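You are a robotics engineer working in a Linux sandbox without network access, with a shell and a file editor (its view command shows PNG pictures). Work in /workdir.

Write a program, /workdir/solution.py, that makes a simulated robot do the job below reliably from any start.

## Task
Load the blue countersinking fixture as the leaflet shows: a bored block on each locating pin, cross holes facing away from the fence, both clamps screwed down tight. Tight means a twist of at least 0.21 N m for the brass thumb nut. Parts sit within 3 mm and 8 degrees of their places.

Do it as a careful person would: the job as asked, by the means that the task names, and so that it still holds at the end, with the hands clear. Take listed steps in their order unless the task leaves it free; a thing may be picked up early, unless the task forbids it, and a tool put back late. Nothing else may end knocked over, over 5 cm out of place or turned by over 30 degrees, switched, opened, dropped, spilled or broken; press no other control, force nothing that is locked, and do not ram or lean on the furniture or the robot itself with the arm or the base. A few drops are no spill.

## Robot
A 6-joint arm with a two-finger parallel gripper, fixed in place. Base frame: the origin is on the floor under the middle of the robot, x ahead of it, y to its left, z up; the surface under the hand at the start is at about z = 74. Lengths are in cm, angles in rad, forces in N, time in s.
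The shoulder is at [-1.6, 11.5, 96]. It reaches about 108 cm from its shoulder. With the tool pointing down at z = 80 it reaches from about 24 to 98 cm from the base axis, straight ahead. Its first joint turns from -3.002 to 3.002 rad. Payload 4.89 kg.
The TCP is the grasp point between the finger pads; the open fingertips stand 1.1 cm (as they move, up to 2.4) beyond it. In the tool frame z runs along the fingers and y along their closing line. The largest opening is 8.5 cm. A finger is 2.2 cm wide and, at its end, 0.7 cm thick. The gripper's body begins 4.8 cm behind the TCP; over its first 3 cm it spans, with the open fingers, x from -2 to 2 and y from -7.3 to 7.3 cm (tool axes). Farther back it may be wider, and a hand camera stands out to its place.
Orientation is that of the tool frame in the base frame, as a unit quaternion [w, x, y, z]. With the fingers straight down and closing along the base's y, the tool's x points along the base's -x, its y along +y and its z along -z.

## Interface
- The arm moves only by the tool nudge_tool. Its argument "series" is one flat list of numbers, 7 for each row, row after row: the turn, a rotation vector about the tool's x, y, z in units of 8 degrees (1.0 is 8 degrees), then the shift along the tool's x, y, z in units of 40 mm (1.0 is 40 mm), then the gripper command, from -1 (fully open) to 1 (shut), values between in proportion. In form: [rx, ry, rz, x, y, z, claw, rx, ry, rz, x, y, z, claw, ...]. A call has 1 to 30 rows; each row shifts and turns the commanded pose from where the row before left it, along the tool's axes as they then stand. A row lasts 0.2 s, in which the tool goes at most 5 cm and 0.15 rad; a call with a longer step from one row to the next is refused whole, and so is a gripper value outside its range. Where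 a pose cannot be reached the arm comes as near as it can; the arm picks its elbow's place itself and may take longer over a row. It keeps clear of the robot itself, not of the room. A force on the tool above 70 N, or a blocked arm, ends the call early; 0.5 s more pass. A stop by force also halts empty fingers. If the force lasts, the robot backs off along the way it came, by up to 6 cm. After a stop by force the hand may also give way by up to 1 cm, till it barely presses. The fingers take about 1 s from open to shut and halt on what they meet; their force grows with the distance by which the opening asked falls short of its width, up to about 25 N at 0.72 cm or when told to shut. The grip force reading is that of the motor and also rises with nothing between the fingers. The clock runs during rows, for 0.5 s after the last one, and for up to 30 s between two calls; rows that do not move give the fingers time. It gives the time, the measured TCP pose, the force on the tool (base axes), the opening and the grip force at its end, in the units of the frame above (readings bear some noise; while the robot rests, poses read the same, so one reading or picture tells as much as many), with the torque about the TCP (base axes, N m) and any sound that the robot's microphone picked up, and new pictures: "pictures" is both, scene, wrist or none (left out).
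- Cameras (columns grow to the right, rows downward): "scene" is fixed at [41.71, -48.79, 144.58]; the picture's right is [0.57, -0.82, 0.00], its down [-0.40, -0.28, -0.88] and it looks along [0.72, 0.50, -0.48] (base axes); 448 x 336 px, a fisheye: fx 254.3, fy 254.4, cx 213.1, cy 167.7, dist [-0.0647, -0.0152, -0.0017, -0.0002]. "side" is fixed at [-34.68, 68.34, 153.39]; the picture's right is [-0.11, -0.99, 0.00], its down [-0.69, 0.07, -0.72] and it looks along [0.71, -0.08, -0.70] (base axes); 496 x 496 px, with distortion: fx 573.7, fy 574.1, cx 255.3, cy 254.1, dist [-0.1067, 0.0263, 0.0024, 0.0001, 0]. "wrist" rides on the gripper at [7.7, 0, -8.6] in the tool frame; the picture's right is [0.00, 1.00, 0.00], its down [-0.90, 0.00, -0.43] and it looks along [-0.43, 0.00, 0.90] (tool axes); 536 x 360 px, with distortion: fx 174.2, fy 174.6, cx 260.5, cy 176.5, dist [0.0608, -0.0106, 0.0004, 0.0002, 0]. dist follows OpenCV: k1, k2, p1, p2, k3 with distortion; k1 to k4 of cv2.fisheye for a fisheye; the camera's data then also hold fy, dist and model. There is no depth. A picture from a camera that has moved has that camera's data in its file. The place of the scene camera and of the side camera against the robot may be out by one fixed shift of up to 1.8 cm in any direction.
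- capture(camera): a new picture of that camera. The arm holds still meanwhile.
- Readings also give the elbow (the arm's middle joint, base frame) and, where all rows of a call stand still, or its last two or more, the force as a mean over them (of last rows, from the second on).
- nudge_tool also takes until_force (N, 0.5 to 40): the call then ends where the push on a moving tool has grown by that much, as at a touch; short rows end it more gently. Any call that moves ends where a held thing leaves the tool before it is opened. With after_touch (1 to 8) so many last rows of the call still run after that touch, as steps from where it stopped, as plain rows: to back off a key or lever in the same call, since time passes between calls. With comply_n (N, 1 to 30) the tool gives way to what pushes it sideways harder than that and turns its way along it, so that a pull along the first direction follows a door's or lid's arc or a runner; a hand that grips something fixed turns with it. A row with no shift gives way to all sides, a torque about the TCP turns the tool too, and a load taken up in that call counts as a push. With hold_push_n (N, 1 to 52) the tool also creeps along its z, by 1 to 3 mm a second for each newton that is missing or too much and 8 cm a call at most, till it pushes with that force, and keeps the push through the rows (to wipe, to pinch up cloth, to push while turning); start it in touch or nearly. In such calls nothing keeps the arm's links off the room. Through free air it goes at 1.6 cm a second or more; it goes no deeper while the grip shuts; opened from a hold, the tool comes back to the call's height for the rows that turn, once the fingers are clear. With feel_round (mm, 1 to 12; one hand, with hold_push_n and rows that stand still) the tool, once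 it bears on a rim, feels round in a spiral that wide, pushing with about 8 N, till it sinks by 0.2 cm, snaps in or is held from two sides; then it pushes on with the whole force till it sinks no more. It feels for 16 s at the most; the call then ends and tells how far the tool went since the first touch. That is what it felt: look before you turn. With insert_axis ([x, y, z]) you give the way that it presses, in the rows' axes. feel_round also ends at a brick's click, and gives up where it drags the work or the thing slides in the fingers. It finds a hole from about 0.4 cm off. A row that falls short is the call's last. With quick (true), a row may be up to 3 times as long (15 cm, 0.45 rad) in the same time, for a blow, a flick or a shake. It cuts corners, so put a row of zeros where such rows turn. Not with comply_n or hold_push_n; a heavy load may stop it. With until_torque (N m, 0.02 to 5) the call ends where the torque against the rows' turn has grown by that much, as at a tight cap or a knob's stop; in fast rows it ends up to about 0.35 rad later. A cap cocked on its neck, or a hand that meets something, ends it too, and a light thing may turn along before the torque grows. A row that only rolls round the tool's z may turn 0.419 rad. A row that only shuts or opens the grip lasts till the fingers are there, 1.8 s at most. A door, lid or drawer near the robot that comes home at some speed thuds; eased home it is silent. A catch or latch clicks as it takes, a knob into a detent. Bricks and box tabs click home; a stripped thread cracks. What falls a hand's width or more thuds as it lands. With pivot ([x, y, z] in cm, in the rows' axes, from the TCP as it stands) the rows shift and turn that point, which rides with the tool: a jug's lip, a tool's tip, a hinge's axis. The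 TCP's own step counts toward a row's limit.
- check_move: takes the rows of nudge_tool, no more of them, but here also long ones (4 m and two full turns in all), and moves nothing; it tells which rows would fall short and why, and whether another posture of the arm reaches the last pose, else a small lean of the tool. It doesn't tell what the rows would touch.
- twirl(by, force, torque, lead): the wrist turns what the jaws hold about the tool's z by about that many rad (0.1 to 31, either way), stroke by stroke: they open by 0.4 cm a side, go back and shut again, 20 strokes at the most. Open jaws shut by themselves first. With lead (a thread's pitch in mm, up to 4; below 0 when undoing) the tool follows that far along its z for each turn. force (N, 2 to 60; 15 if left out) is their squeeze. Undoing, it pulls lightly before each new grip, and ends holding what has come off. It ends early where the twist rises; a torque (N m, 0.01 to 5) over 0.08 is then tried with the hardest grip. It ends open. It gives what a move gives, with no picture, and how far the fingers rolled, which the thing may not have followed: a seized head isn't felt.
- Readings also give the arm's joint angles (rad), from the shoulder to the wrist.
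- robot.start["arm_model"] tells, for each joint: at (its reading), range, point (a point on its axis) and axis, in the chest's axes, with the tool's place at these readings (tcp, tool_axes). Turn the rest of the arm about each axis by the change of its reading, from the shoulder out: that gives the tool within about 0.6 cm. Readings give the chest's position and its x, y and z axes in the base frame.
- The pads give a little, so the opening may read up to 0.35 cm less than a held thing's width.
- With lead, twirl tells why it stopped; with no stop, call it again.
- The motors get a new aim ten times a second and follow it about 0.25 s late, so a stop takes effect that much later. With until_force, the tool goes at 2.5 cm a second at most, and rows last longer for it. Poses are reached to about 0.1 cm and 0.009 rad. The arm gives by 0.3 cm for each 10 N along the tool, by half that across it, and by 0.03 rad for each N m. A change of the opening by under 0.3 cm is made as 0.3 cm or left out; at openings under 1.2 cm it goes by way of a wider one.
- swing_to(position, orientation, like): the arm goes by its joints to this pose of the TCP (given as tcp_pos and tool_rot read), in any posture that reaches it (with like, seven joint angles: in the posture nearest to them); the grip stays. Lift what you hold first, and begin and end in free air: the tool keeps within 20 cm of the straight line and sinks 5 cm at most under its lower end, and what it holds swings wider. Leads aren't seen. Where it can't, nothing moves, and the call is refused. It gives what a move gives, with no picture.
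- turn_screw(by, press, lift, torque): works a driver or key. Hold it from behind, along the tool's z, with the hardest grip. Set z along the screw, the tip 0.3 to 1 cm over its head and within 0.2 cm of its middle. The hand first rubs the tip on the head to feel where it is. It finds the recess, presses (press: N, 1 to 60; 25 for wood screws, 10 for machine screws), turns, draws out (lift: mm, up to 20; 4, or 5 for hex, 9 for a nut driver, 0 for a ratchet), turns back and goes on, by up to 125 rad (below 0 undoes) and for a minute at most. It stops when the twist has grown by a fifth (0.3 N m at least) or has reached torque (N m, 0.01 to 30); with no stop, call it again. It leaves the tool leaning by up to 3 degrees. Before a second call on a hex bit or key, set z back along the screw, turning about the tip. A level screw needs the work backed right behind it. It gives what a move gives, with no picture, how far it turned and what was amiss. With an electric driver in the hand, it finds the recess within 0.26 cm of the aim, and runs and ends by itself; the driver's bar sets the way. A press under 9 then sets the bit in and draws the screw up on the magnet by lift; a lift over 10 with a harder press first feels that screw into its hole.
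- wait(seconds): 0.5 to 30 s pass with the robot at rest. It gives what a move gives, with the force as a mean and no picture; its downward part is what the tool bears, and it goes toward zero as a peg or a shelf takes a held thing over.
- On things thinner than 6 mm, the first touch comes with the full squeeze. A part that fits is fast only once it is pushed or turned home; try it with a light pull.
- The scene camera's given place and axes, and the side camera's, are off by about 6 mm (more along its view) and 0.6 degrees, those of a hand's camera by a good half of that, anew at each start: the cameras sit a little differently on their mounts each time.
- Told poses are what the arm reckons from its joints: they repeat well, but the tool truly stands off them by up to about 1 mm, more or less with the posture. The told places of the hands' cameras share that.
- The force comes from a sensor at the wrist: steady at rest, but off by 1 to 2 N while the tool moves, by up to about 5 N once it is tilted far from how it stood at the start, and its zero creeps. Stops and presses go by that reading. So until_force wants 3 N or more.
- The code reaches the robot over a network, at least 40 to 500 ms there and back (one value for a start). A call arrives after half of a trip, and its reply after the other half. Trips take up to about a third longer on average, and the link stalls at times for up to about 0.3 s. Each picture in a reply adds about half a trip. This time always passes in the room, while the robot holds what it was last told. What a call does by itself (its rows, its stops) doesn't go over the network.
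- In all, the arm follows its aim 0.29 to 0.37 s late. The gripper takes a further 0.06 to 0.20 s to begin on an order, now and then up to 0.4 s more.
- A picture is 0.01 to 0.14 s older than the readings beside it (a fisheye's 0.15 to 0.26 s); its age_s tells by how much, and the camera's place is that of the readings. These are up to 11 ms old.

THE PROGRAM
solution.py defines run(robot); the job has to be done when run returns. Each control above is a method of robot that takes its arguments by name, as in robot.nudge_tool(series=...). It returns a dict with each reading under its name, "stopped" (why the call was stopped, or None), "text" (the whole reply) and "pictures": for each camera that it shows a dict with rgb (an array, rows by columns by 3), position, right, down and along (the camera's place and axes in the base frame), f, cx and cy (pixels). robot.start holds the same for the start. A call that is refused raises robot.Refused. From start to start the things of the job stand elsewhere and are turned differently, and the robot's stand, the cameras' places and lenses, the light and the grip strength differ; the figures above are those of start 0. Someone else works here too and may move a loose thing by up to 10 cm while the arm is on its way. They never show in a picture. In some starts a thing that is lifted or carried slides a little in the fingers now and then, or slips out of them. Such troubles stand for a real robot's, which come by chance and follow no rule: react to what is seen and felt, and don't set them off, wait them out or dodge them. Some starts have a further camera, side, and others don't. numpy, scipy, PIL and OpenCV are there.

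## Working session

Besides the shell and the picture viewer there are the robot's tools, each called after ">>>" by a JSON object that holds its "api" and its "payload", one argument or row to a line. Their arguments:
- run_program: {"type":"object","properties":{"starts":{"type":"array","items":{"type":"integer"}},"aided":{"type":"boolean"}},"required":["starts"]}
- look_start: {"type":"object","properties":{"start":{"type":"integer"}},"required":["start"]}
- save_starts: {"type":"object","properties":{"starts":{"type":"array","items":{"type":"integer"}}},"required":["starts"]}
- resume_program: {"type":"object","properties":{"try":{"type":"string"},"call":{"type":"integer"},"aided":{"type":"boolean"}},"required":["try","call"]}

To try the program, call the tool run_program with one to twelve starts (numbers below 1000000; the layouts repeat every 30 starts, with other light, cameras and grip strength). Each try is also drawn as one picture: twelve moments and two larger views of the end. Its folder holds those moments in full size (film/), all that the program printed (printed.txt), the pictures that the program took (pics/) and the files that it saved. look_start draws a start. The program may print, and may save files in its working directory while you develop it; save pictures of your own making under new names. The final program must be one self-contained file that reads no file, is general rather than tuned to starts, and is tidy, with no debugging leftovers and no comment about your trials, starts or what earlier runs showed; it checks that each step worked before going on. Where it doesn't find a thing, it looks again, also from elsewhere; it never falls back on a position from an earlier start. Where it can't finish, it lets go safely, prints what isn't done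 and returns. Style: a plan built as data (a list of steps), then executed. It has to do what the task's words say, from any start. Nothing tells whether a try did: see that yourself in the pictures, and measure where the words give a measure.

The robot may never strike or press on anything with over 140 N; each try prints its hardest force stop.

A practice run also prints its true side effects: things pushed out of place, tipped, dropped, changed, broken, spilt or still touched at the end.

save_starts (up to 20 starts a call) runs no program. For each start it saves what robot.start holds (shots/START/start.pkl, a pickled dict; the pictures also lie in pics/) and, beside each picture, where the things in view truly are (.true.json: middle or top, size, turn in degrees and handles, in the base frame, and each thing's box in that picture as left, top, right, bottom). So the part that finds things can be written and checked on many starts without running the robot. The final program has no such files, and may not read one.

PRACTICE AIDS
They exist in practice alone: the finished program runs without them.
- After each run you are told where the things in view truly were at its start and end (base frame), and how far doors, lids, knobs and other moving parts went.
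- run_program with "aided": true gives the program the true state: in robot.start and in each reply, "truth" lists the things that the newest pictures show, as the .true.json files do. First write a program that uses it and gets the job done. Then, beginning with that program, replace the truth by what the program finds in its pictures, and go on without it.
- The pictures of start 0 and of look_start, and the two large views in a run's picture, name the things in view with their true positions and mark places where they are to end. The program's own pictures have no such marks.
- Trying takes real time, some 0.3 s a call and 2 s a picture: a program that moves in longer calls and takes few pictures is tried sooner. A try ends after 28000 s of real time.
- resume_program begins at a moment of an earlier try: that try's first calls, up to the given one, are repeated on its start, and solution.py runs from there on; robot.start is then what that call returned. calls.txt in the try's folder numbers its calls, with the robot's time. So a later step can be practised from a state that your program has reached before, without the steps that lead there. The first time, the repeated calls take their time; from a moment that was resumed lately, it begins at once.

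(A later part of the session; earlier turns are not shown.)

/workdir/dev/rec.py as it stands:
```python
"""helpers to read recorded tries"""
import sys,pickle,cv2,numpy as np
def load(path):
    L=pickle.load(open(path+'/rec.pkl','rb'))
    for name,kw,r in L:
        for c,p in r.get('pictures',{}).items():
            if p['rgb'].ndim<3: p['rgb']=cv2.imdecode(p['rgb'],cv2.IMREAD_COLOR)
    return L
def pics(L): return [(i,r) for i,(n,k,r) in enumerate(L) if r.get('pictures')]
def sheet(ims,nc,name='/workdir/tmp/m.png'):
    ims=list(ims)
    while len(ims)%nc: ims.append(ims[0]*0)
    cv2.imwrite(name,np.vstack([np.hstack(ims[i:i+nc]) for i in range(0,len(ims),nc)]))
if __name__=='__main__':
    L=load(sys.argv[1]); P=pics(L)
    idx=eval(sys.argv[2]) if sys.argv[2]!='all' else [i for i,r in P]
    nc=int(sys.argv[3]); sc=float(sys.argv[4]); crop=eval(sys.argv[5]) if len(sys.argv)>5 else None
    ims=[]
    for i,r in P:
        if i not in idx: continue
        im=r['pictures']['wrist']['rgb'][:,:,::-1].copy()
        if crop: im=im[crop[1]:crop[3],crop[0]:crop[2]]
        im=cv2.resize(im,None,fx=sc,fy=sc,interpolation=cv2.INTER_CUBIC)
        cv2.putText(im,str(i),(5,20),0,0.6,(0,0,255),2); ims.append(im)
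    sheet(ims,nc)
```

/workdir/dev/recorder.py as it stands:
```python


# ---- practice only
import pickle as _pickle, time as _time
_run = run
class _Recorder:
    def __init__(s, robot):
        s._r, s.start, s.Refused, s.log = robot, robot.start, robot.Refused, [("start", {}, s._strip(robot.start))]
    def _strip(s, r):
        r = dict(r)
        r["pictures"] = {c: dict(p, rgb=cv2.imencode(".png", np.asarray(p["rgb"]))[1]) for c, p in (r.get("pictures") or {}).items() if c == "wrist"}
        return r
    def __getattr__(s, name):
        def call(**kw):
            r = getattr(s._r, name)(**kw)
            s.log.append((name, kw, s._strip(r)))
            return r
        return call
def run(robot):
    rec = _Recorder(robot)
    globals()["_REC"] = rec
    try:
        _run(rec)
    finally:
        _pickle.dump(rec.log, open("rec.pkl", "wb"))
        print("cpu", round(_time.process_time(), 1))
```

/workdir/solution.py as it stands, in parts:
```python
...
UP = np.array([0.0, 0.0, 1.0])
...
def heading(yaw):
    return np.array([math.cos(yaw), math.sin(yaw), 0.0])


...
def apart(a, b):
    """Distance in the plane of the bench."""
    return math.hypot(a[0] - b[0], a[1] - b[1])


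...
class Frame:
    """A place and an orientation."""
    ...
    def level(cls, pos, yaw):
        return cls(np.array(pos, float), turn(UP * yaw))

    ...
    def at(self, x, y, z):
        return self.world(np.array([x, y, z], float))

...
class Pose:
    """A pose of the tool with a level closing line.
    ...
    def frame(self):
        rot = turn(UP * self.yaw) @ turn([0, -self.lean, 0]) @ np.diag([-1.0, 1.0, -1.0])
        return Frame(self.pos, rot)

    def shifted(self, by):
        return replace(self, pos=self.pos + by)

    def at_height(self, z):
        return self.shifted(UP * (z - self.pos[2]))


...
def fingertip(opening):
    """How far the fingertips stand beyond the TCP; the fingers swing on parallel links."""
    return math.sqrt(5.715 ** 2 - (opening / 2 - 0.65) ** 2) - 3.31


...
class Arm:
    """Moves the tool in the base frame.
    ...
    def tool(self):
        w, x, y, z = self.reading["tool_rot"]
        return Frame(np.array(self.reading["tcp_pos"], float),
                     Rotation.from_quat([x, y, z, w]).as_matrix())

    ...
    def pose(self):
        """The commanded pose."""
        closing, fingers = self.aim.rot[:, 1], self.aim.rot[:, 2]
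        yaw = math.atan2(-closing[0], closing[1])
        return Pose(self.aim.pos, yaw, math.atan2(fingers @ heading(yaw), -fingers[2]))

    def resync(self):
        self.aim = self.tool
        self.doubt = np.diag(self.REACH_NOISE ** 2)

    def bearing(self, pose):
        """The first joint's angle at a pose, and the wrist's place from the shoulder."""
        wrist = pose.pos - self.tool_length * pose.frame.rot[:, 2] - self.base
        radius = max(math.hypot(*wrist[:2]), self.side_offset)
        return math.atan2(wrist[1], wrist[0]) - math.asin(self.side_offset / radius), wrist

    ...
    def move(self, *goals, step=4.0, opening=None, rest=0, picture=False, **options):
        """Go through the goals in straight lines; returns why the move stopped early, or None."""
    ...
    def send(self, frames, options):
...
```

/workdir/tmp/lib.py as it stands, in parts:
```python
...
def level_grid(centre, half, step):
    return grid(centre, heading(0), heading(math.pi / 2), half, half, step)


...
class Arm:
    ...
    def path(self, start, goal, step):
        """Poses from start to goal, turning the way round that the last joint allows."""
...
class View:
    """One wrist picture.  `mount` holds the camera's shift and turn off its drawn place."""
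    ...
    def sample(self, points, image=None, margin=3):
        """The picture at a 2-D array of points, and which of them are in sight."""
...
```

View /workdir/tmp/m.png

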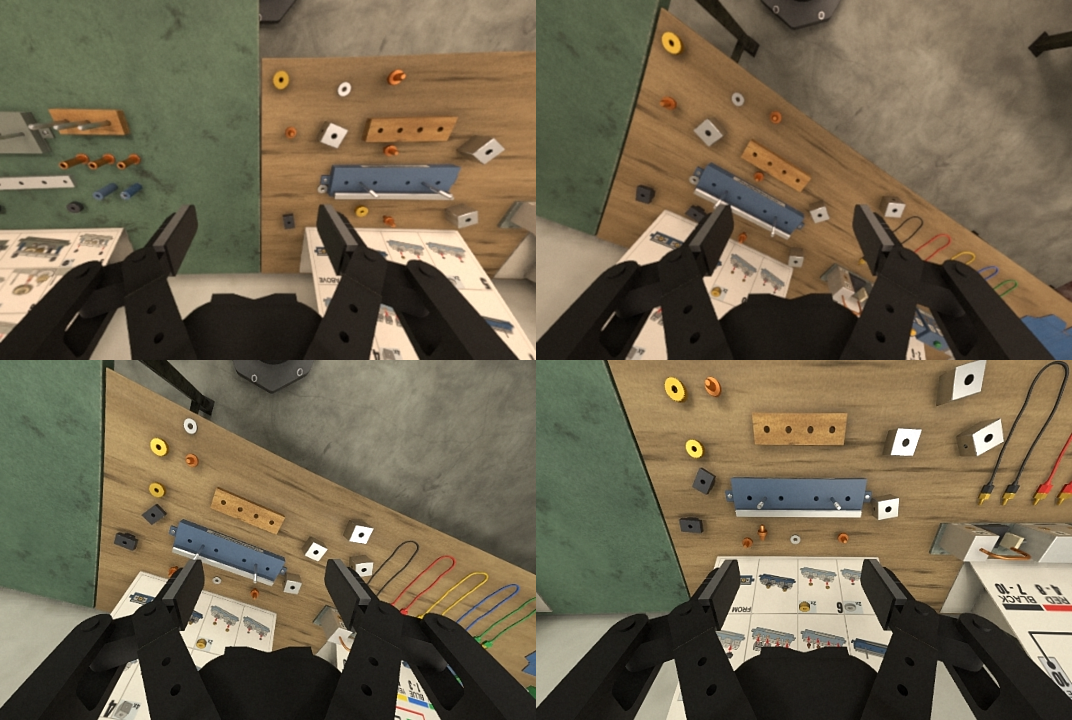

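```bash
cd /workdir; cat src/*.py > tmp/lib.py; cat > tmp/t4.py <<'E'
import sys,pickle,json,glob; sys.path.insert(0,'/workdir/tmp')
from lib import *
np.set_printoptions(precision=2,suppress=True)
for s in range(40):
    d=pickle.load(open(f'/workdir/shots/{s}/start.pkl','rb'))
    v=View(d['pictures']['wrist'],d,np.zeros(6))
    m=cv2.erode(v.hand,np.ones((21,21),np.uint8))>0
    h=v.rgb[m]; h=h[h.mean(1)<np.percentile(h.mean(1),90)].mean(0)
    l=np.log((cv2.GaussianBlur(v.rgb,(0,0),1.5)+2)/(h+2)); br=(l[...,2]-l[...,0])[v.hand==0]
    print(s,h.round(0),np.log(h[[0,2]]/h[1]),np.percentile(br,[5,50,99.7]),end=' | ' if s%2==0 else '\n')
E
python3 tmp/t4.py; python3 dev/rec.py runs/008_start3 "[10,13,14,15,16,17,18,19,20,22,24,26]" 3 1
```

```text
0 [29. 29. 27.] [-0.01 -0.07] [-0.45 -0.02  0.49] | 1 [30. 29. 27.] [ 0.03 -0.08] [-0.45 -0.02  0.49]
2 [45. 48. 43.] [-0.05 -0.11] [-0.47 -0.04  0.49] | 3 [36. 39. 38.] [-0.06 -0.03] [-0.48 -0.04  0.48]
4 [42. 41. 34.] [ 0.02 -0.18] [-0.34  0.09  0.63] | 5 [31. 31. 27.] [-0.   -0.14] [-0.45 -0.01  0.52]
6 [35. 34. 32.] [ 0.01 -0.06] [-0.43 -0.    0.53] | 7 [23. 24. 22.] [-0.04 -0.06] [-0.47 -0.03  0.49]
8 [41. 42. 39.] [-0.02 -0.06] [-0.45 -0.02  0.51] | 9 [24. 24. 21.] [-0.   -0.14] [-0.44  0.07  0.5 ]
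10 [59. 63. 56.] [-0.08 -0.13] [-0.47 -0.05  0.47] | 11 [28. 27. 23.] [ 0.04 -0.14] [-0.43  0.01  0.52]
12 [32. 33. 29.] [-0.02 -0.13] [-0.43  0.11  0.5 ] | 13 [29. 29. 25.] [ 0.   -0.13] [-0.48 -0.03  0.51]
14 [19. 19. 18.] [-0.04 -0.09] [-0.47 -0.02  0.51] | 15 [20. 18. 16.] [ 0.09 -0.14] [-0.43  0.02  0.55]
16 [26. 28. 25.] [-0.06 -0.09] [-0.48 -0.05  0.48] | 17 [36. 35. 30.] [ 0.02 -0.17] [-0.45  0.    0.5 ]
18 [27. 29. 28.] [-0.04 -0.03] [-0.48 -0.04  0.48] | 19 [40. 43. 42.] [-0.05 -0.  ] [-0.48 -0.04  0.48]
20 [32. 27. 22.] [ 0.16 -0.22] [-0.4   0.05  0.56] | 21 [29. 27. 24.] [ 0.07 -0.11] [-0.44  0.02  0.51]
22 [24. 26. 23.] [-0.07 -0.13] [-0.48 -0.01  0.52] | 23 [20. 22. 21.] [-0.11 -0.06] [-0.5  -0.06  0.48]
24 [25. 24. 20.] [ 0.06 -0.17] [-0.41  0.02  0.53] | 25 [38. 38. 34.] [-0.01 -0.12] [-0.46 -0.02  0.49]
26 [17. 17. 15.] [ 0.   -0.09] [-0.48 -0.02  0.53] | 27 [34. 35. 35.] [-0.04 -0.01] [-0.48 -0.03  0.45]
28 [26. 26. 24.] [-0.   -0.06] [-0.46 -0.02  0.49] | 29 [39. 41. 38.] [-0.04 -0.09] [-0.47 -0.04  0.42]
30 [28. 27. 23.] [ 0.02 -0.14] [-0.43  0.02  0.53] | 31 [43. 40. 34.] [ 0.07 -0.15] [-0.46 -0.02  0.5 ]
32 [26. 28. 29.] [-0.07  0.02] [-0.49 -0.05  0.48] | 33 [26. 25. 22.] [ 0.02 -0.13] [-0.45 -0.01  0.53]
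34 [28. 28. 27.] [-0.02 -0.04] [-0.46 -0.01  0.47] | 35 [29. 30. 27.] [-0.01 -0.1 ] [-0.44  0.04  0.5 ]
36 [35. 35. 33.] [ 0.01 -0.04] [-0.43 -0.    0.54] | 37 [45. 45. 41.] [-0.01 -0.1 ] [-0.45 -0.02  0.5 ]
38 [31. 30. 27.] [ 0.06 -0.11] [-0.46 -0.02  0.49] | 39 [41. 39. 34.] [ 0.03 -0.15] [-0.43 -0.    0.5 ]
```

View /workdir/tmp/m.png

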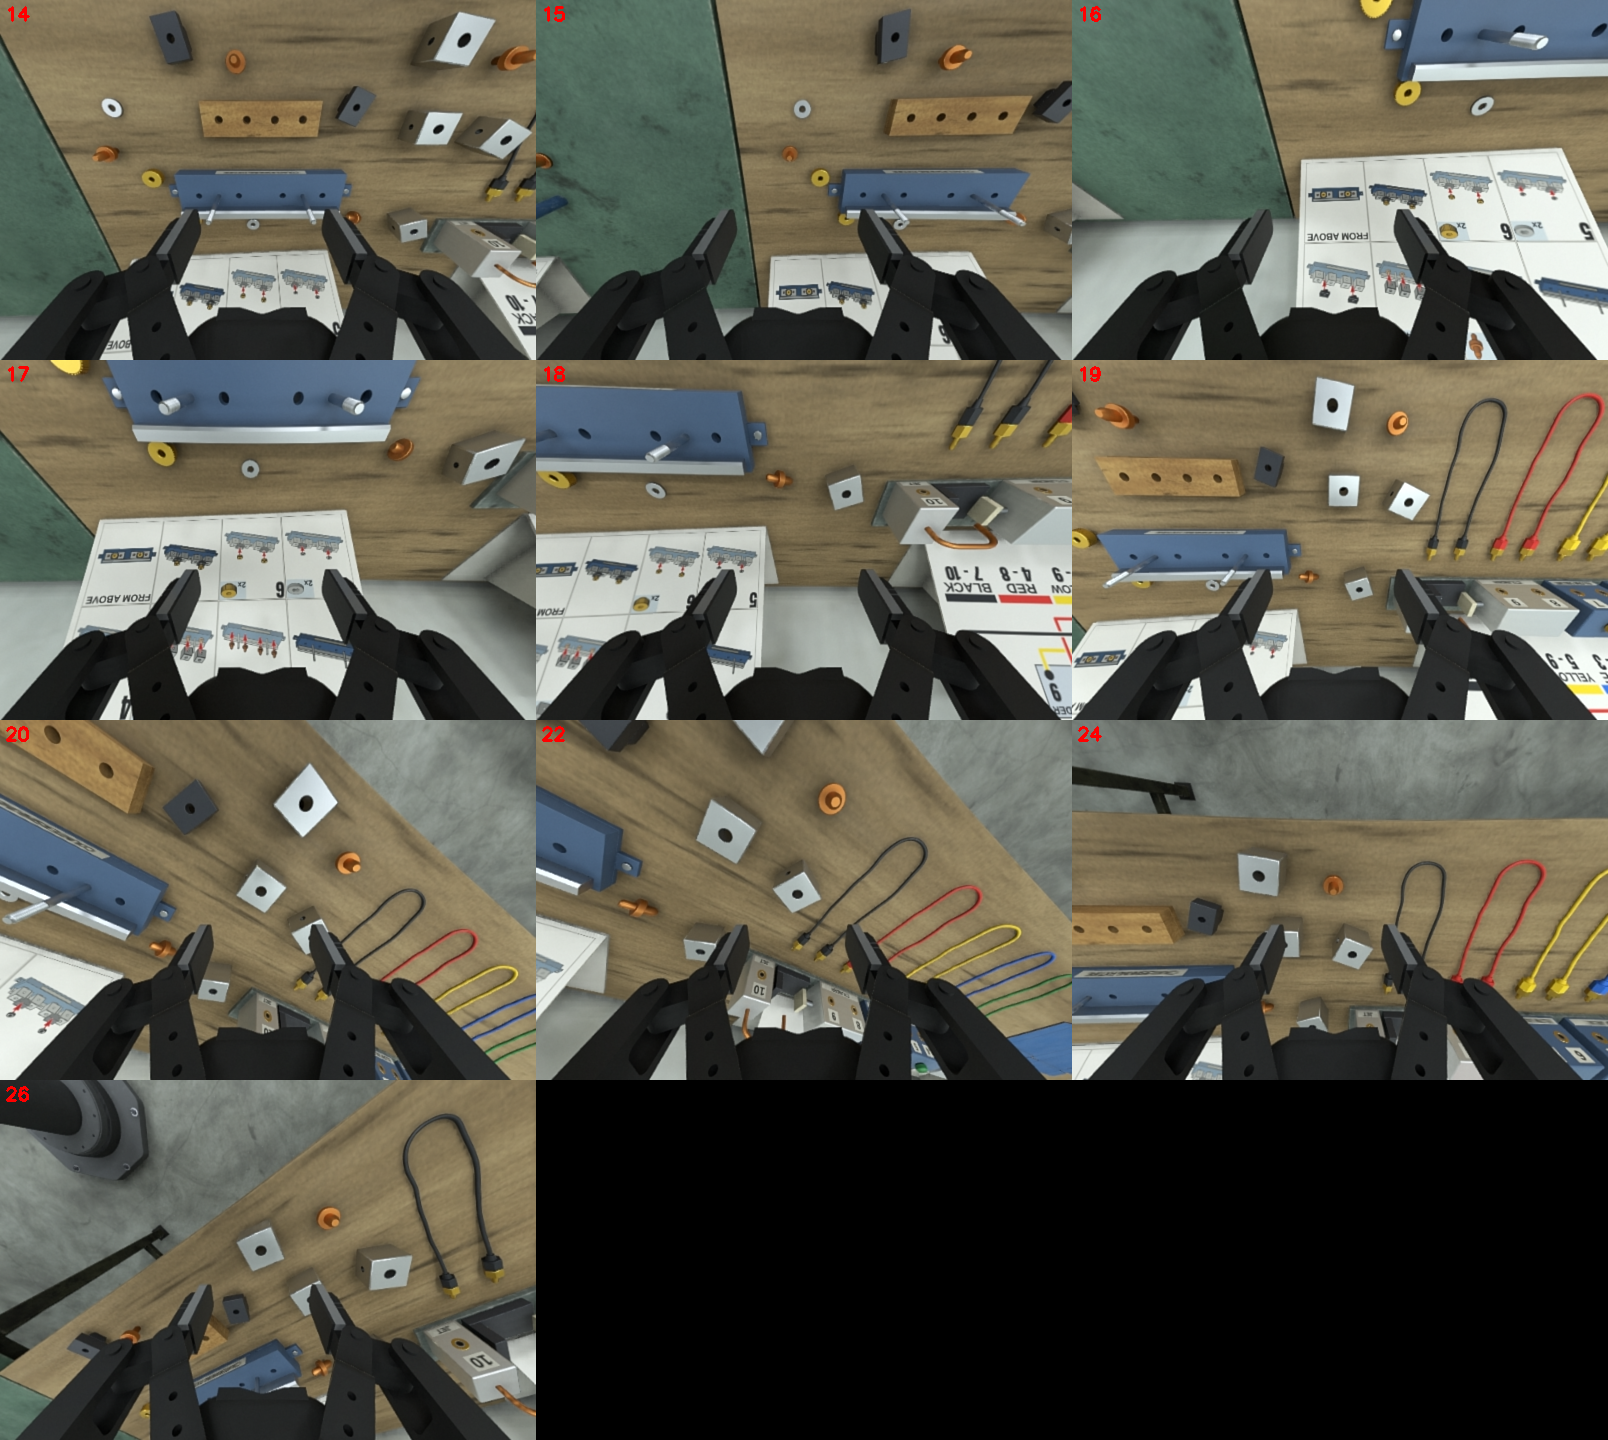

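```bash
cd /workdir; tail -22 runs/005_start0/calls.txt | tr '\n' ';'; grep -n -A12 "at nut" runs/005_start0/printed.txt | cut -c1-220; python3 - <<'E'
import sys,glob; sys.path.insert(0,'dev')
from rec import *
import math,re
rows=[]
for d in sorted(glob.glob('runs/00[78]*')):
    t=open(d+'/printed.txt').read()
    m=re.search(r'fixture \[(.*?)\] (\S+)',t)
    if not m: continue
    f=np.array(m[1].split(),float); a=math.radians(float(m[2])); R=np.array([[math.cos(a),-math.sin(a)],[math.sin(a),math.cos(a)]])
    T={}
    for n,k,r in load(d)[5:]:
        for x in r.get('truth') or []: T[x['name'],tuple(x['centre'])]=x
    loc={k:(np.array(k[1][:2])-f[:2])@R for k in T}
    lf=[v for k,v in loc.items() if k[0]=='fixture leaflet'][0]
    P=np.array([v for k,v in loc.items() if k[0] in('locating pin','bored steel block','bridge clamp','thick washer','brass thumb nut')])
    inl=P[abs(P[:,0]-lf[0])<23]
    print(d[5:],P.min(0).round(),P.max(0).round(),'gap to foot',round(lf[1]-9.65-inl[:,1].max(),1),{k[0]:v.round().tolist() for k,v in loc.items() if abs(v[0])<50 and not any(w in k[0] for w in('locating','bored','bridge','thick','thumb','fixture leaf'))})
E
```

```text
113 198.2 s nudge_tool;114 198.3 s capture;115 202.2 s nudge_tool;116 202.4 s capture;117 203.8 s nudge_tool;118 205.1 s nudge_tool;119 208.4 s nudge_tool;120 210.2 s nudge_tool;121 210.4 s capture;122 211.9 s nudge_tool;123 213.7 s nudge_tool;124 213.9 s capture;125 216.1 s nudge_tool;126 217.3 s nudge_tool;127 217.4 s capture;128 219.7 s nudge_tool;129 219.8 s capture;130 242.1 s twirl;131 242.2 s capture;132 244.0 s nudge_tool;133 245.2 s nudge_tool;134 245.3 s capture;135:at nut [51.76 37.31 76.9 ] err [-0.45 -0.14 -0.14] t 210.2 F [0.1, -0.3, 0.7] T [0.07, 0.03, 0.0] w 4.95 0.0  
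136-shut [51.76 37.31 76.9 ] err [-0.45 -0.15 -0.11] t 211.9 F [0.3, -0.4, 1.0] T [0.07, 0.02, 0.0] w 3.0 25.4  
137-up [51.76 37.31 90.  ] err [-0.53 -0.2  -0.1 ] t 213.7 F [0.1, -0.2, -0.8] T [0.06, 0.04, -0.02] w 3.0 24.8  
138-over nut [44.82 58.68 86.5 ] err [-0.08 -0.02 -0.02] t 217.3 F [-0.3, -0.3, -0.7] T [0.05, -0.03, 0.01] w 3.0 25.7  
139-in [44.82 58.68 85.65] err [-0.04 -0.01  0.28] t 219.7 F [0.1, 0.1, 0.8] T [0.0, 0.0, 0.0] w 3.0 24.6 stopped in row 6: the force on the tool changed by as much a 
140-t: 242.1
141-tcp_pos: [44.82, 58.64, 85.65]
142-tool_rot: [0.007, -0.605, 0.796, 0.003]
143-force: [0.3, -0.1, 0.4]
144-mean force: [0.12, -0.09, 0.2]
145-torque: [0.03, 0.06, 0.0]
146-width: 0.0
147-finger_force: 19.4
007_start0 [-30. -22.] [32. 19.] gap to foot 5.5 {'black air plug': [-44.0, -1.0], 'black air line': [-42.0, -13.0]}
007_start23 [-25. -21.] [27. 22.] gap to foot 4.4 {'black air plug': [-40.0, -1.0], 'black air line': [-42.0, -13.0]}
007_start9 [-23. -21.] [29. 14.] gap to foot 3.4 {'black air plug': [-40.0, -0.0], 'black air line': [-42.0, -13.0]}
008_start11 [-30. -21.] [25.  8.] gap to foot 7.7 {'black air plug': [-44.0, -1.0], 'black air line': [-42.0, -13.0]}
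008_start19 [-28. -20.] [28. 20.] gap to foot 4.6 {'black air plug': [-40.0, -0.0], 'black air line': [-42.0, -12.0]}
008_start2 [-25. -23.] [24. 11.] gap to foot 5.1 {'black air plug': [-40.0, -0.0], 'black air line': [-42.0, -13.0]}
008_start26 [-31. -21.] [27. 11.] gap to foot 5.1 {'black air plug': [-40.0, -0.0], 'black air line': [-42.0, -13.0]}
008_start27 [-25. -20.] [28. 11.] gap to foot 3.9 {'black air plug': [-44.0, -1.0], 'black air line': [-42.0, -13.0]}
008_start29 [-34. -21.] [27. 13.] gap to foot 3.3 {'black air plug': [-40.0, -1.0], 'black air line': [-42.0, -13.0]}
008_start3 [-33. -21.] [23.  8.] gap to foot 7.9 {'black air plug': [-44.0, -0.0], 'black air line': [-42.0, -13.0]}
008_start4 [-29. -21.] [27. 10.] gap to foot 5.1 {'black air plug': [-44.0, -0.0], 'black air line': [-42.0, -12.0]}
008_start5 [-26. -20.] [27. 20.] gap to foot 8.2 {'black air plug': [-44.0, -1.0], 'black air line': [-42.0, -13.0]}
008_start8 [-36. -20.] [24. 12.] gap to foot 4.2 {'black air plug': [-44.0, -0.0], 'black air line': [-42.0, -13.0]}
```

```bash
cd /workdir; cat > dev/xbase.py <<'E'

import pickle
np.set_printoptions(precision=2, suppress=True, linewidth=170)
F0 = Frame.level([39.735, 63.777, 74.0], math.radians(-45.03))
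def mkarm(robot):
    if "arm_model" not in robot.start:
        robot.start["arm_model"] = pickle.load(open('/workdir/shots/0/start.pkl','rb'))["arm_model"]
    a = Arm(robot)
    if a.opening < 8: a.grip = 1.0 if a.reading['finger_force'] > 5 else 1 - a.opening / 4.25
    return a
def show(a, tag, st=None, name=None):
    r = a.reading
    extra = {k: v for k, v in r.items() if k not in ('stopped','text','t','tcp_pos','tool_rot','force','mean force','torque','width','finger_force','joint angles','elbow',"joints allow a turn about the tool's z of",'chest position','chest axes','truth','pictures')}
    tr = [(t['centre'], t.get('yaw'), t.get('tilt')) for t in (r.get('truth') or []) if name and name in t['name'] and apart(t['centre'], r['tcp_pos']) < 5]
    print(tag, 't', r['t'], r['tcp_pos'], 'F', r['force'], 'T', r['torque'], 'w', r['width'], r['finger_force'], (r['stopped'] or '')[:150], extra or '', tr or '')
E
cat > dev/x1.py <<'E'
def run(robot):
    a = mkarm(robot)
    c = np.array([51.76, 37.31, 0]); yaw = math.radians(45)
    a.move(Pose(c + UP * 90, yaw), opening=5)
    a.move(Pose(c + UP * (74.55 + fingertip(3.0)), yaw), step=3); show(a, 'at')
    a.move(opening=0); a.move(Pose(c + UP * 90, yaw))
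    s = F0.at(7.2, 0, 0) * [1, 1, 0]
    b = a.bearing(Pose(s + UP * 90, 0))[0]
    y0 = b + 2.6
    a.move(Pose(s + UP * 90, y0)); a.move(Pose(s + UP * 86.6, y0), rest=2, picture=True); show(a, 'over', name='nut')
    a.move(Pose(s + UP * 85.0, y0), step=0.15, until_force=5); show(a, 'touch')
    a.move(rest=2, picture=True); show(a, 'rest', name='nut')
    p = a.pose
    frames = [replace(p, yaw=y0 - k * 0.26).frame for k in range(1, 21)]
    a.send(frames, dict(hold_push_n=5, until_torque=0.2, pictures='wrist')); show(a, 'stroke', name='nut')
    z = a.tool.pos[2]
    a.move(a.pose.shifted(UP * 0.5), step=0.1, until_force=4, picture=True); show(a, 'pull', name='nut')
    a.move(a.pose.at_height(z), step=0.1); show(a, 'back')
    for k in range(3):
        a.reading = robot.twirl(by=31, force=15, torque=0.3, lead=1.25); show(a, 'twirl'); a.resync(); a.grip = 1 - a.opening / 4.25
        st = a.reading['stopped']
        print(a.reading['text'][a.reading['text'].index('elbow'):][:500])
        a.move(rest=1, picture=True); show(a, 'after', name='nut')
        if st: break
E
cat src/*.py dev/xbase.py dev/x1.py dev/recorder.py > solution.py; python3 -c "import solution"
```

```text
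(no output)
```

>>> {"api": "resume_program", "payload": {
  "try": "005_start0",
  "call": 118,
  "aided": true
}}

```text
start 0: the program ran to its end; ended at 392 s after 17 calls; force stops 0; side effects: none; picture: runs/009_start0/film.png
truly, at the start (base frame, cm): locating pin middle [55.9, 51.2, 76.0], turned -109.0 degrees; bored steel block middle [24.0, 88.9, 75.8], turned 87.0 degrees; locating pin middle [23.3, 73.3, 76.0], turned -13.0 degrees; bored steel block middle [17.2, 63.7, 75.8], turned -22.0 degrees; locating pin middle [43.7, 72.7, 75.2], turned -41.0 degrees; bored steel block middle [23.7, 52.0, 75.8], turned 51.0 degrees; locating pin middle [10.8, 77.8, 76.0], turned 125.0 degrees; bored steel block middle [32.7, 81.7, 75.8], turned -160.0 degrees; bridge clamp middle [75.6, 54.1, 75.0], turned -108.0 degrees; thick washer middle [63.5, 55.7, 74.2], turned 41.0 degrees; bridge clamp middle [40.6, 33.1, 75.0], turned 41.0 degrees; thick washer middle [28.8, 43.1, 74.2], turned -170.0 degrees; brass thumb nut middle [56.5, 62.1, 74.8], turned 36.0 degrees; brass thumb nut middle [51.8, 37.3, 74.8], turned -20.0 degrees; locating pin stand middle [30.9, 54.9, 75.0], turned -45.0 degrees
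truly, at the end (base frame, cm): locating pin middle [47.2, 56.3, 76.7], turned 162.0 degrees; bored steel block middle [24.0, 88.9, 75.8], turned 87.0 degrees; locating pin middle [42.5, 61.1, 76.7], turned -102.0 degrees; bored steel block middle [42.4, 61.1, 78.8], turned -46.0 degrees; locating pin middle [43.7, 72.7, 75.2], turned -41.0 degrees; bored steel block middle [47.2, 56.2, 78.8], turned -46.0 degrees; locating pin middle [37.1, 66.5, 76.7], turned 34.0 degrees; bored steel block middle [37.1, 66.5, 78.8], turned -45.0 degrees; bridge clamp middle [75.6, 54.1, 75.0], turned -108.0 degrees; thick washer middle [63.5, 55.7, 74.2], turned 41.0 degrees; bridge clamp middle [44.8, 58.6, 80.8], turned -46.0 degrees; thick washer middle [44.8, 58.7, 82.0], turned 98.0 degrees; brass thumb nut middle [56.5, 62.1, 74.8], turned 36.0 degrees; brass thumb nut middle [44.8, 58.7, 83.1], turned 86.0 degrees; locating pin stand middle [30.9, 54.9, 75.0], turned -45.0 degrees; fixture leaflet middle [56.8, 83.2, 87.3], turned -45.0 degrees
221.4 [44.86, 58.67, 86.03] F [0.2, 0.2, 0.3] T [0.0, 0.0, 0.0] w 2.95 24.7 stopped in row 6: the force on the tool changed by as much as was asked; the commanded pose now lies on the row's line, as far along as the tool got {'stopped in row 6': "the force on the tool changed by as much as was asked; the commanded pose now lies on the row's line, as far along as the tool got"} 
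rest t 222.8 [44.86, 58.67, 86.03] F [0.2, -0.1, 0.2] T [0.01, 0.01, 0.0] w 2.95 24.9   [([44.8, 58.7, 83.9], 129.0, 0)]
stroke t 227.7 [44.85, 58.7, 85.91] F [0.0, -0.2, 3.2] T [0.01, 0.0, 0.03] w 2.95 24.8   [([44.8, 58.7, 83.8], -170.0, 0)]
pull t 229.5 [44.85, 58.7, 85.91] F [0.0, -0.6, -0.9] T [0.02, 0.05, -0.04] w 2.95 24.9 stopped in row 5: the force on the tool changed by as much as was asked; the commanded pose now lies on the row's line, as far along as the tool got {'stopped in row 5': "the force on the tool changed by as much as was asked; the commanded pose now lies on the row's line, as far along as the tool got"} [([44.8, 58.7, 83.8], -170.0, 0)]
back t 230.6 [44.85, 58.7, 85.91] F [0.2, -0.3, 0.1] T [0.03, 0.06, -0.04] w 2.95 24.9   
twirl t 295.3 [44.8, 58.64, 85.73] F [0.1, -0.4, 0.4] T [0.07, 0.02, -0.01] w 4.53 0.1  {'fingers rolled': 15.708, 'strokes': 6} 
elbow: [23.21, 18.7, 130.11]
chest position: [0.02, -0.01, 96.0]
chest axes: [[1.0, 0.0, 0.0], [0.0, 1.0, 0.0], [0.0, 0.0, 1.0]]
fingers rolled: 15.708
strokes: 6
after t 296.5 [44.8, 58.64, 85.73] F [-0.1, -0.1, 0.6] T [0.04, 0.0, -0.01] w 4.53 0.0   [([44.8, 58.7, 83.5], 12.0, 0)]
twirl t 363.3 [44.86, 58.69, 85.49] F [0.0, -0.3, -0.3] T [0.06, 0.01, 0.0] w 4.47 0.1  {'fingers rolled': 15.708, 'strokes': 6} 
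elbow: [23.28, 18.71, 129.99]
chest position: [0.02, -0.01, 96.0]
chest axes: [[1.0, 0.0, 0.0], [0.0, 1.0, 0.0], [0.0, 0.0, 1.0]]
fingers rolled: 15.708
strokes: 6
after t 364.5 [44.86, 58.69, 85.49] F [0.1, -0.2, 0.0] T [0.05, 0.03, 0.0] w 4.47 0.0   [([44.8, 58.7, 83.2], -170.0, 0)]
twirl t 390.4 [44.84, 58.7, 85.51] F [0.0, -0.3, 0.0] T [0.07, 0.02, -0.01] w 4.53 0.0 the twist at the wrist rose to the torque asked for {'fingers rolled': 1.798, 'strokes': 3} 
elbow: [23.3, 18.78, 129.99]
chest position: [0.02, -0.01, 96.0]
chest axes: [[1.0, 0.0, 0.0], [0.0, 1.0, 0.0], [0.0, 0.0, 1.0]]
fingers rolled: 1.798
strokes: 3
stopped: the twist at the wrist rose to the torque asked for
after t 391.6 [44.84, 58.7, 85.51] F [0.0, -0.4, 0.0] T [0.07, 0.0, 0.0] w 4.53 0.0   [([44.8, 58.7, 83.1], 86.0, 0)]
cpu 0.7
```

```bash
cd /workdir; ls runs; cat runs/009_start0/calls.txt | tail -18 | tr '\n' ';'; cat > dev/x2.py <<'E'
def run(robot):
    a = mkarm(robot)
    s = F0.at(7.2, 0, 0) * [1, 1, 0]
    b = a.bearing(Pose(s + UP * 90, 0))[0]
    a.move(Pose(s + UP * 85.45, b + 1.0), opening=4.5)
    a.move(opening=0); show(a, 'shut')
    for k in range(5):
        p = a.pose
        a.send([replace(p, yaw=p.yaw - j * 0.03).frame for j in (1, 2)] + [replace(p, yaw=p.yaw - 0.06).frame] * 2, dict(pictures='wrist')); show(a, 'turn', name='nut')
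        if abs(a.reading['torque'][2]) > 0.36: break
    a.move(opening=4.5); a.move(a.pose.at_height(92))
    # lying pin: stage 1
    c = np.array([43.7, 72.7, 75.2])
    a.move(Pose(np.r_[c[:2], 92], math.radians(45)), opening=4.5)
    a.move(Pose(np.r_[c[:2], 84], math.radians(45)), rest=2, picture=True)
    print([t for t in a.reading['truth'] if t['name'] == 'locating pin' and t['tilt'] > 20])
    a.move(a.pose.at_height(92))
E
cat src/*.py dev/xbase.py dev/x2.py dev/recorder.py > solution.py; python3 -c "import solution"
```

```text
003_start0
004_start0
005_start0
006_start0
007_start0
007_start23
007_start27
007_start9
008_start11
008_start19
008_start2
008_start20
008_start24
008_start26
008_start27
008_start29
008_start3
008_start4
008_start5
008_start8
009_start0
118 205.1 s nudge_tool;119 208.2 s nudge_tool;120 210.0 s nudge_tool;121 211.6 s nudge_tool;122 213.2 s nudge_tool;123 218.0 s nudge_tool;124 219.4 s nudge_tool;125 221.4 s nudge_tool;126 222.8 s nudge_tool;127 227.7 s nudge_tool;128 229.5 s nudge_tool;129 230.6 s nudge_tool;130 295.3 s twirl;131 296.5 s nudge_tool;132 363.3 s twirl;133 364.5 s nudge_tool;134 390.4 s twirl;135 391.6 s nudge_tool;
```

>>> {"api": "resume_program", "payload": {
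  "try": "009_start0",
  "call": 135,
  "aided": true
}}

```text
start 0: the program ran to its end; ended at 412 s after 12 calls; force stops 0; side effects: none; picture: runs/010_start0/film.png
truly, at the start (base frame, cm): locating pin middle [55.9, 51.2, 76.0], turned -109.0 degrees; bored steel block middle [24.0, 88.9, 75.8], turned 87.0 degrees; locating pin middle [23.3, 73.3, 76.0], turned -13.0 degrees; bored steel block middle [17.2, 63.7, 75.8], turned -22.0 degrees; locating pin middle [43.7, 72.7, 75.2], turned -41.0 degrees; bored steel block middle [23.7, 52.0, 75.8], turned 51.0 degrees; locating pin middle [10.8, 77.8, 76.0], turned 125.0 degrees; bored steel block middle [32.7, 81.7, 75.8], turned -160.0 degrees; bridge clamp middle [75.6, 54.1, 75.0], turned -108.0 degrees; thick washer middle [63.5, 55.7, 74.2], turned 41.0 degrees; bridge clamp middle [40.6, 33.1, 75.0], turned 41.0 degrees; thick washer middle [28.8, 43.1, 74.2], turned -170.0 degrees; brass thumb nut middle [56.5, 62.1, 74.8], turned 36.0 degrees; brass thumb nut middle [51.8, 37.3, 74.8], turned -20.0 degrees; locating pin stand middle [30.9, 54.9, 75.0], turned -45.0 degrees
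truly, at the end (base frame, cm): bored steel block middle [24.0, 88.9, 75.8], turned 87.0 degrees; locating pin middle [42.5, 61.1, 76.7], turned -102.0 degrees; bored steel block middle [42.4, 61.1, 78.8], turned -46.0 degrees; locating pin middle [43.7, 72.7, 75.2], turned -41.0 degrees; bored steel block middle [47.2, 56.3, 78.8], turned -46.0 degrees; locating pin middle [37.1, 66.5, 76.7], turned 34.0 degrees; bored steel block middle [37.1, 66.5, 78.8], turned -45.0 degrees; bridge clamp middle [75.6, 54.1, 75.0], turned -108.0 degrees; thick washer middle [63.5, 55.7, 74.2], turned 41.0 degrees; bridge clamp middle [44.9, 58.6, 80.8], turned -46.0 degrees; thick washer middle [44.8, 58.7, 82.0], turned 98.0 degrees; brass thumb nut middle [56.5, 62.1, 74.8], turned 36.0 degrees; brass thumb nut middle [44.8, 58.7, 83.1], turned 82.0 degrees; fixture leaflet middle [56.8, 83.2, 87.3], turned -45.0 degrees; locating pin stand middle [30.9, 54.9, 75.0], turned -45.0 degrees; black air plug middle [11.3, 91.4, 74.7], turned 135.0 degrees
shut t 396.5 [44.82, 58.72, 85.37] F [0.4, -0.3, 0.5] T [0.11, -0.08, -0.02] w 2.92 24.6   
turn t 398.1 [44.82, 58.74, 85.37] F [1.1, 0.1, 0.2] T [0.11, -0.11, 0.18] w 2.88 24.9   [([44.8, 58.7, 83.1], 86.0, 0)]
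turn t 399.8 [44.82, 58.72, 85.38] F [-0.4, -1.2, 1.5] T [0.01, -0.03, 0.29] w 2.92 24.6   [([44.8, 58.7, 83.1], 84.0, 0)]
turn t 401.5 [44.82, 58.74, 85.37] F [0.0, 0.5, 0.1] T [0.07, -0.12, 0.3] w 2.95 25.1   [([44.8, 58.7, 83.1], 83.0, 0)]
turn t 403.1 [44.83, 58.73, 85.37] F [-0.1, 0.0, 0.6] T [0.04, 0.07, 0.27] w 2.95 25.2   [([44.8, 58.7, 83.1], 82.0, 0)]
turn t 404.8 [44.83, 58.73, 85.37] F [0.2, 0.0, 0.2] T [0.1, 0.12, 0.23] w 3.0 25.1   [([44.8, 58.7, 83.1], 82.0, 0)]
[{'name': 'locating pin', 'centre': [43.7, 72.7, 75.2], 'size': [2.4, 2.4, 4.0], 'yaw': -41.0, 'tilt': 114, 'foot_top_z': [73.1, 77.3]}]
cpu 0.5
```

```bash
cd /workdir; cat src/*.py > tmp/lib.py; cat > tmp/t5.py <<'E'
import sys; sys.path[:0]=['/workdir/tmp','/workdir/dev']
from lib import *; from rec import *
L=load('runs/010_start0'); i,r=pics(L)[-1]
v=View(r['pictures']['wrist'],r,np.r_[-0.453,-0.19,0.207,np.radians([-0.072,-0.062,0.093])])
P=level_grid(np.array([43.7,72.7,75.2]),4,0.02)
im=v.sample(P)[0][::-1,:,::-1].astype(np.uint8)
a=cv2.resize(v.rgb[:,:,::-1].astype(np.uint8),None,fx=401/360,fy=401/360)
cv2.imwrite('tmp/m.png',np.hstack([a,im]))
E
python3 tmp/t5.py; tail -2 runs/010_start0/calls.txt
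```

```text
146 411.1 s nudge_tool
147 412.3 s nudge_tool
```

View /workdir/tmp/m.png

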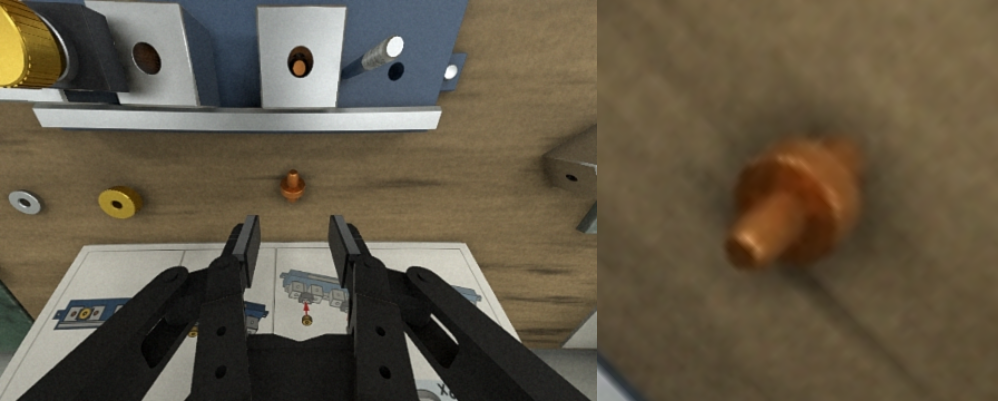

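```bash
cd /workdir; cat > dev/x3.py <<'E'
def run(robot):
    a = mkarm(robot); D = math.radians
    def at(c, yaw, lean, d=0.35):
        p = Pose(np.array(c, float), D(yaw), D(lean))
        return p.shifted(p.frame.rot[:, 2] * (d - fingertip(2.4)))
    def pin(tag):
        a.move(rest=2, picture=True); print(tag, [(t['centre'], t['yaw'], t['tilt']) for t in a.reading['truth'] if t['name'] == 'locating pin' and apart(t['centre'], a.tool.pos) < 8], a.reading['force'], a.opening, a.reading['joint angles'])
    g = at([43.7 - 0.06, 72.7 - 0.07, 75.26], 49, -15)
    a.move(g.at_height(92), opening=4); a.move(g.shifted(UP * 3)); a.move(g, until_force=6); show(a, 'down')
    a.move(opening=0); pin('held')
    a.move(g.at_height(90))
    s = F0.at(-17, -12, 1.25)
    p = at(s, 49, 35)
    a.move(p.at_height(90)); a.move(p.shifted(UP * 1)); pin('over')
    a.move(p.shifted(-UP * 0.3), step=0.1, until_force=3); show(a, 'touch'); print(a.tool.pos - p.pos); pin('touch')
    a.move(opening=3.2); a.move(opening=4); pin('open')
    a.move(p.shifted(UP * 6)); pin('left'); robot.wait(seconds=5); pin('later')
    t = [t for t in a.reading['truth'] if t['name'] == 'locating pin' and apart(t['centre'], a.tool.pos) < 8][0]
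    c = np.array(t['centre']) - heading(D(49)) * 0.1; c[2] = 75.24
    g = at(c, t['yaw'] + 90, -40)
    a.move(g.shifted(UP * 6)); a.move(g.shifted(UP * 2)); a.move(g, until_force=6); show(a, 'down')
    a.move(opening=0); pin('held')
    a.move(g.at_height(90))
    p = at(F0.at(-10.6, 0, 2.6), 85, t['tilt'] - 40)
    a.move(p.at_height(90)); a.move(p.shifted(UP * 2.2)); pin('over')
    a.move(p, step=0.15, until_force=5); show(a, 'in'); print(a.tool.pos - p.pos); pin('in')
    a.move(opening=3.1); pin('open'); a.move(p.shifted(UP * 8)); pin('left')
E
cat src/*.py dev/xbase.py dev/x3.py dev/recorder.py > solution.py; python3 -c "import solution"
```

```text
(no output)
```

>>> {"api": "resume_program", "payload": {
  "try": "010_start0",
  "call": 147,
  "aided": true
}}

```text
start 0: the program ran to its end; ended at 469 s after 33 calls; force stops 0; side effects: none; picture: runs/011_start0/film.png
truly, at the start (base frame, cm): locating pin middle [55.9, 51.2, 76.0], turned -109.0 degrees; bored steel block middle [24.0, 88.9, 75.8], turned 87.0 degrees; locating pin middle [23.3, 73.3, 76.0], turned -13.0 degrees; bored steel block middle [17.2, 63.7, 75.8], turned -22.0 degrees; locating pin middle [43.7, 72.7, 75.2], turned -41.0 degrees; bored steel block middle [23.7, 52.0, 75.8], turned 51.0 degrees; locating pin middle [10.8, 77.8, 76.0], turned 125.0 degrees; bored steel block middle [32.7, 81.7, 75.8], turned -160.0 degrees; bridge clamp middle [75.6, 54.1, 75.0], turned -108.0 degrees; thick washer middle [63.5, 55.7, 74.2], turned 41.0 degrees; bridge clamp middle [40.6, 33.1, 75.0], turned 41.0 degrees; thick washer middle [28.8, 43.1, 74.2], turned -170.0 degrees; brass thumb nut middle [56.5, 62.1, 74.8], turned 36.0 degrees; brass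 thumb nut middle [51.8, 37.3, 74.8], turned -20.0 degrees; locating pin stand middle [30.9, 54.9, 75.0], turned -45.0 degrees
truly, at the end (base frame, cm): bored steel block middle [24.0, 88.9, 75.8], turned 87.0 degrees; bored steel block middle [42.4, 61.1, 78.8], turned -46.0 degrees; locating pin middle [24.1, 79.2, 75.3], turned 1.0 degrees; bored steel block middle [47.2, 56.3, 78.8], turned -46.0 degrees; bored steel block middle [37.1, 66.5, 78.8], turned -45.0 degrees; bridge clamp middle [75.6, 54.1, 75.0], turned -108.0 degrees; bridge clamp middle [44.9, 58.6, 80.8], turned -46.0 degrees; thick washer middle [44.8, 58.7, 82.0], turned 98.0 degrees; brass thumb nut middle [56.5, 62.1, 74.8], turned 36.0 degrees; brass thumb nut middle [44.8, 58.7, 83.1], turned 82.0 degrees; locating pin stand middle [30.9, 54.9, 75.0], turned -45.0 degrees; fixture leaflet middle [56.8, 83.2, 87.3], turned -45.0 degrees; black air plug middle [11.3, 91.4, 74.7], turned 135.0 degrees; black air line middle [1.1, 84.5, 74.3]; black air plug middle [8.0, 94.8, 74.7], turned 135.0 degrees; red air plug middle [3.6, 99.2, 74.7], turned 135.0 degrees
down t 416.9 [43.99, 73.11, 77.25] F [0.0, -0.3, 0.2] T [0.06, 0.01, -0.01] w 4.0 0.1   
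held [([43.7, 72.7, 75.2], -41.0, 114)] [0.1, -0.1, 0.8] 2.4 [0.923, 1.192, 0.0, 0.597, 1.529, 1.552, 0.063]
over [([19.3, 67.4, 76.2], -49.0, 64)] [-0.6, -0.7, 0.1] 2.4 [1.267, 0.737, 0.0, 1.943, 3.246, 1.799, 0.342]
touch t 430.3 [18.54, 66.48, 77.0] F [-0.5, -0.7, 1.6] T [0.08, -0.01, 0.03] w 2.4 24.9 stopped in row 13: the force on the tool changed by as much as was asked; the commanded pose now lies on the row's line, as far along as the tool got {'stopped in row 13': "the force on the tool changed by as much as was asked; the commanded pose now lies on the row's line, as far along as the tool got"} 
[0.07 0.03 0.09]
touch [([19.4, 67.5, 75.3], -49.0, 64)] [-0.6, -1.1, 1.4] 2.4 [1.267, 0.757, 0.0, 1.939, 3.264, 1.799, 0.342]
open [([19.3, 67.5, 75.3], -49.0, 63)] [-0.6, -1.0, 0.9] 4.0 [1.267, 0.757, 0.0, 1.939, 3.264, 1.799, 0.342]
left [([19.3, 67.5, 75.3], -49.0, 63)] [-0.3, -0.9, -0.1] 4.0 [1.267, 0.627, 0.0, 1.944, 3.14, 1.799, 0.342]
later [([19.3, 67.5, 75.3], -49.0, 63)] [-0.4, -0.9, 0.3] 4.0 [1.267, 0.627, 0.0, 1.944, 3.14, 1.799, 0.342]
down t 451.0 [20.26, 68.3, 76.77] F [0.8, 0.3, 0.4] T [-0.01, 0.09, -0.03] w 4.0 0.0   
held [([19.3, 67.5, 75.3], -49.0, 63)] [0.8, 0.3, 0.6] 2.4 [1.089, 1.075, 0.0, 0.88, 1.292, 1.335, 0.29]
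over [([32.3, 71.4, 80.2], -14.0, 6)] [-1.9, 0.0, 26.0] 2.4 [0.981, 0.709, 0.0, 1.648, 2.724, 1.403, -0.478]
in t 462.4 [32.22, 70.65, 82.04] F [-3.2, -2.4, 3.2] T [-0.03, -0.09, -0.07] w 2.4 25.2 stopped in row 3: the force on the tool changed by as much as was asked; the commanded pose now lies on the row's line, as far along as the tool got {'stopped in row 3': "the force on the tool changed by as much as was asked; the commanded pose now lies on the row's line, as far along as the tool got"} 
[0.05 0.16 3.57]
in [([32.3, 71.4, 80.2], -14.0, 5)] [-2.3, -2.7, 1.2] 2.4 [0.977, 0.707, 0.0, 1.644, 2.714, 1.391, -0.475]
open [] [-7.9, -0.2, 2.9] 2.92 [0.983, 0.705, 0.0, 1.648, 2.719, 1.396, -0.468]
left [] [0.2, -0.1, -0.3] 3.08 [0.972, 0.635, 0.0, 1.628, 2.618, 1.375, -0.476]
cpu 0.6
```

```bash
cd /workdir; python3 - <<'E'
import sys; sys.path.insert(0,'dev')
from rec import *
L=load('runs/011_start0'); P=pics(L)
sheet([cv2.resize(r['pictures']['wrist']['rgb'][100:,100:440,::-1],None,fx=1.5,fy=1.5,interpolation=cv2.INTER_CUBIC) for i,r in [P[k] for k in (-11,-9,-6,-5,-4,-3)]],3)
E
```

```text
(no output)
```

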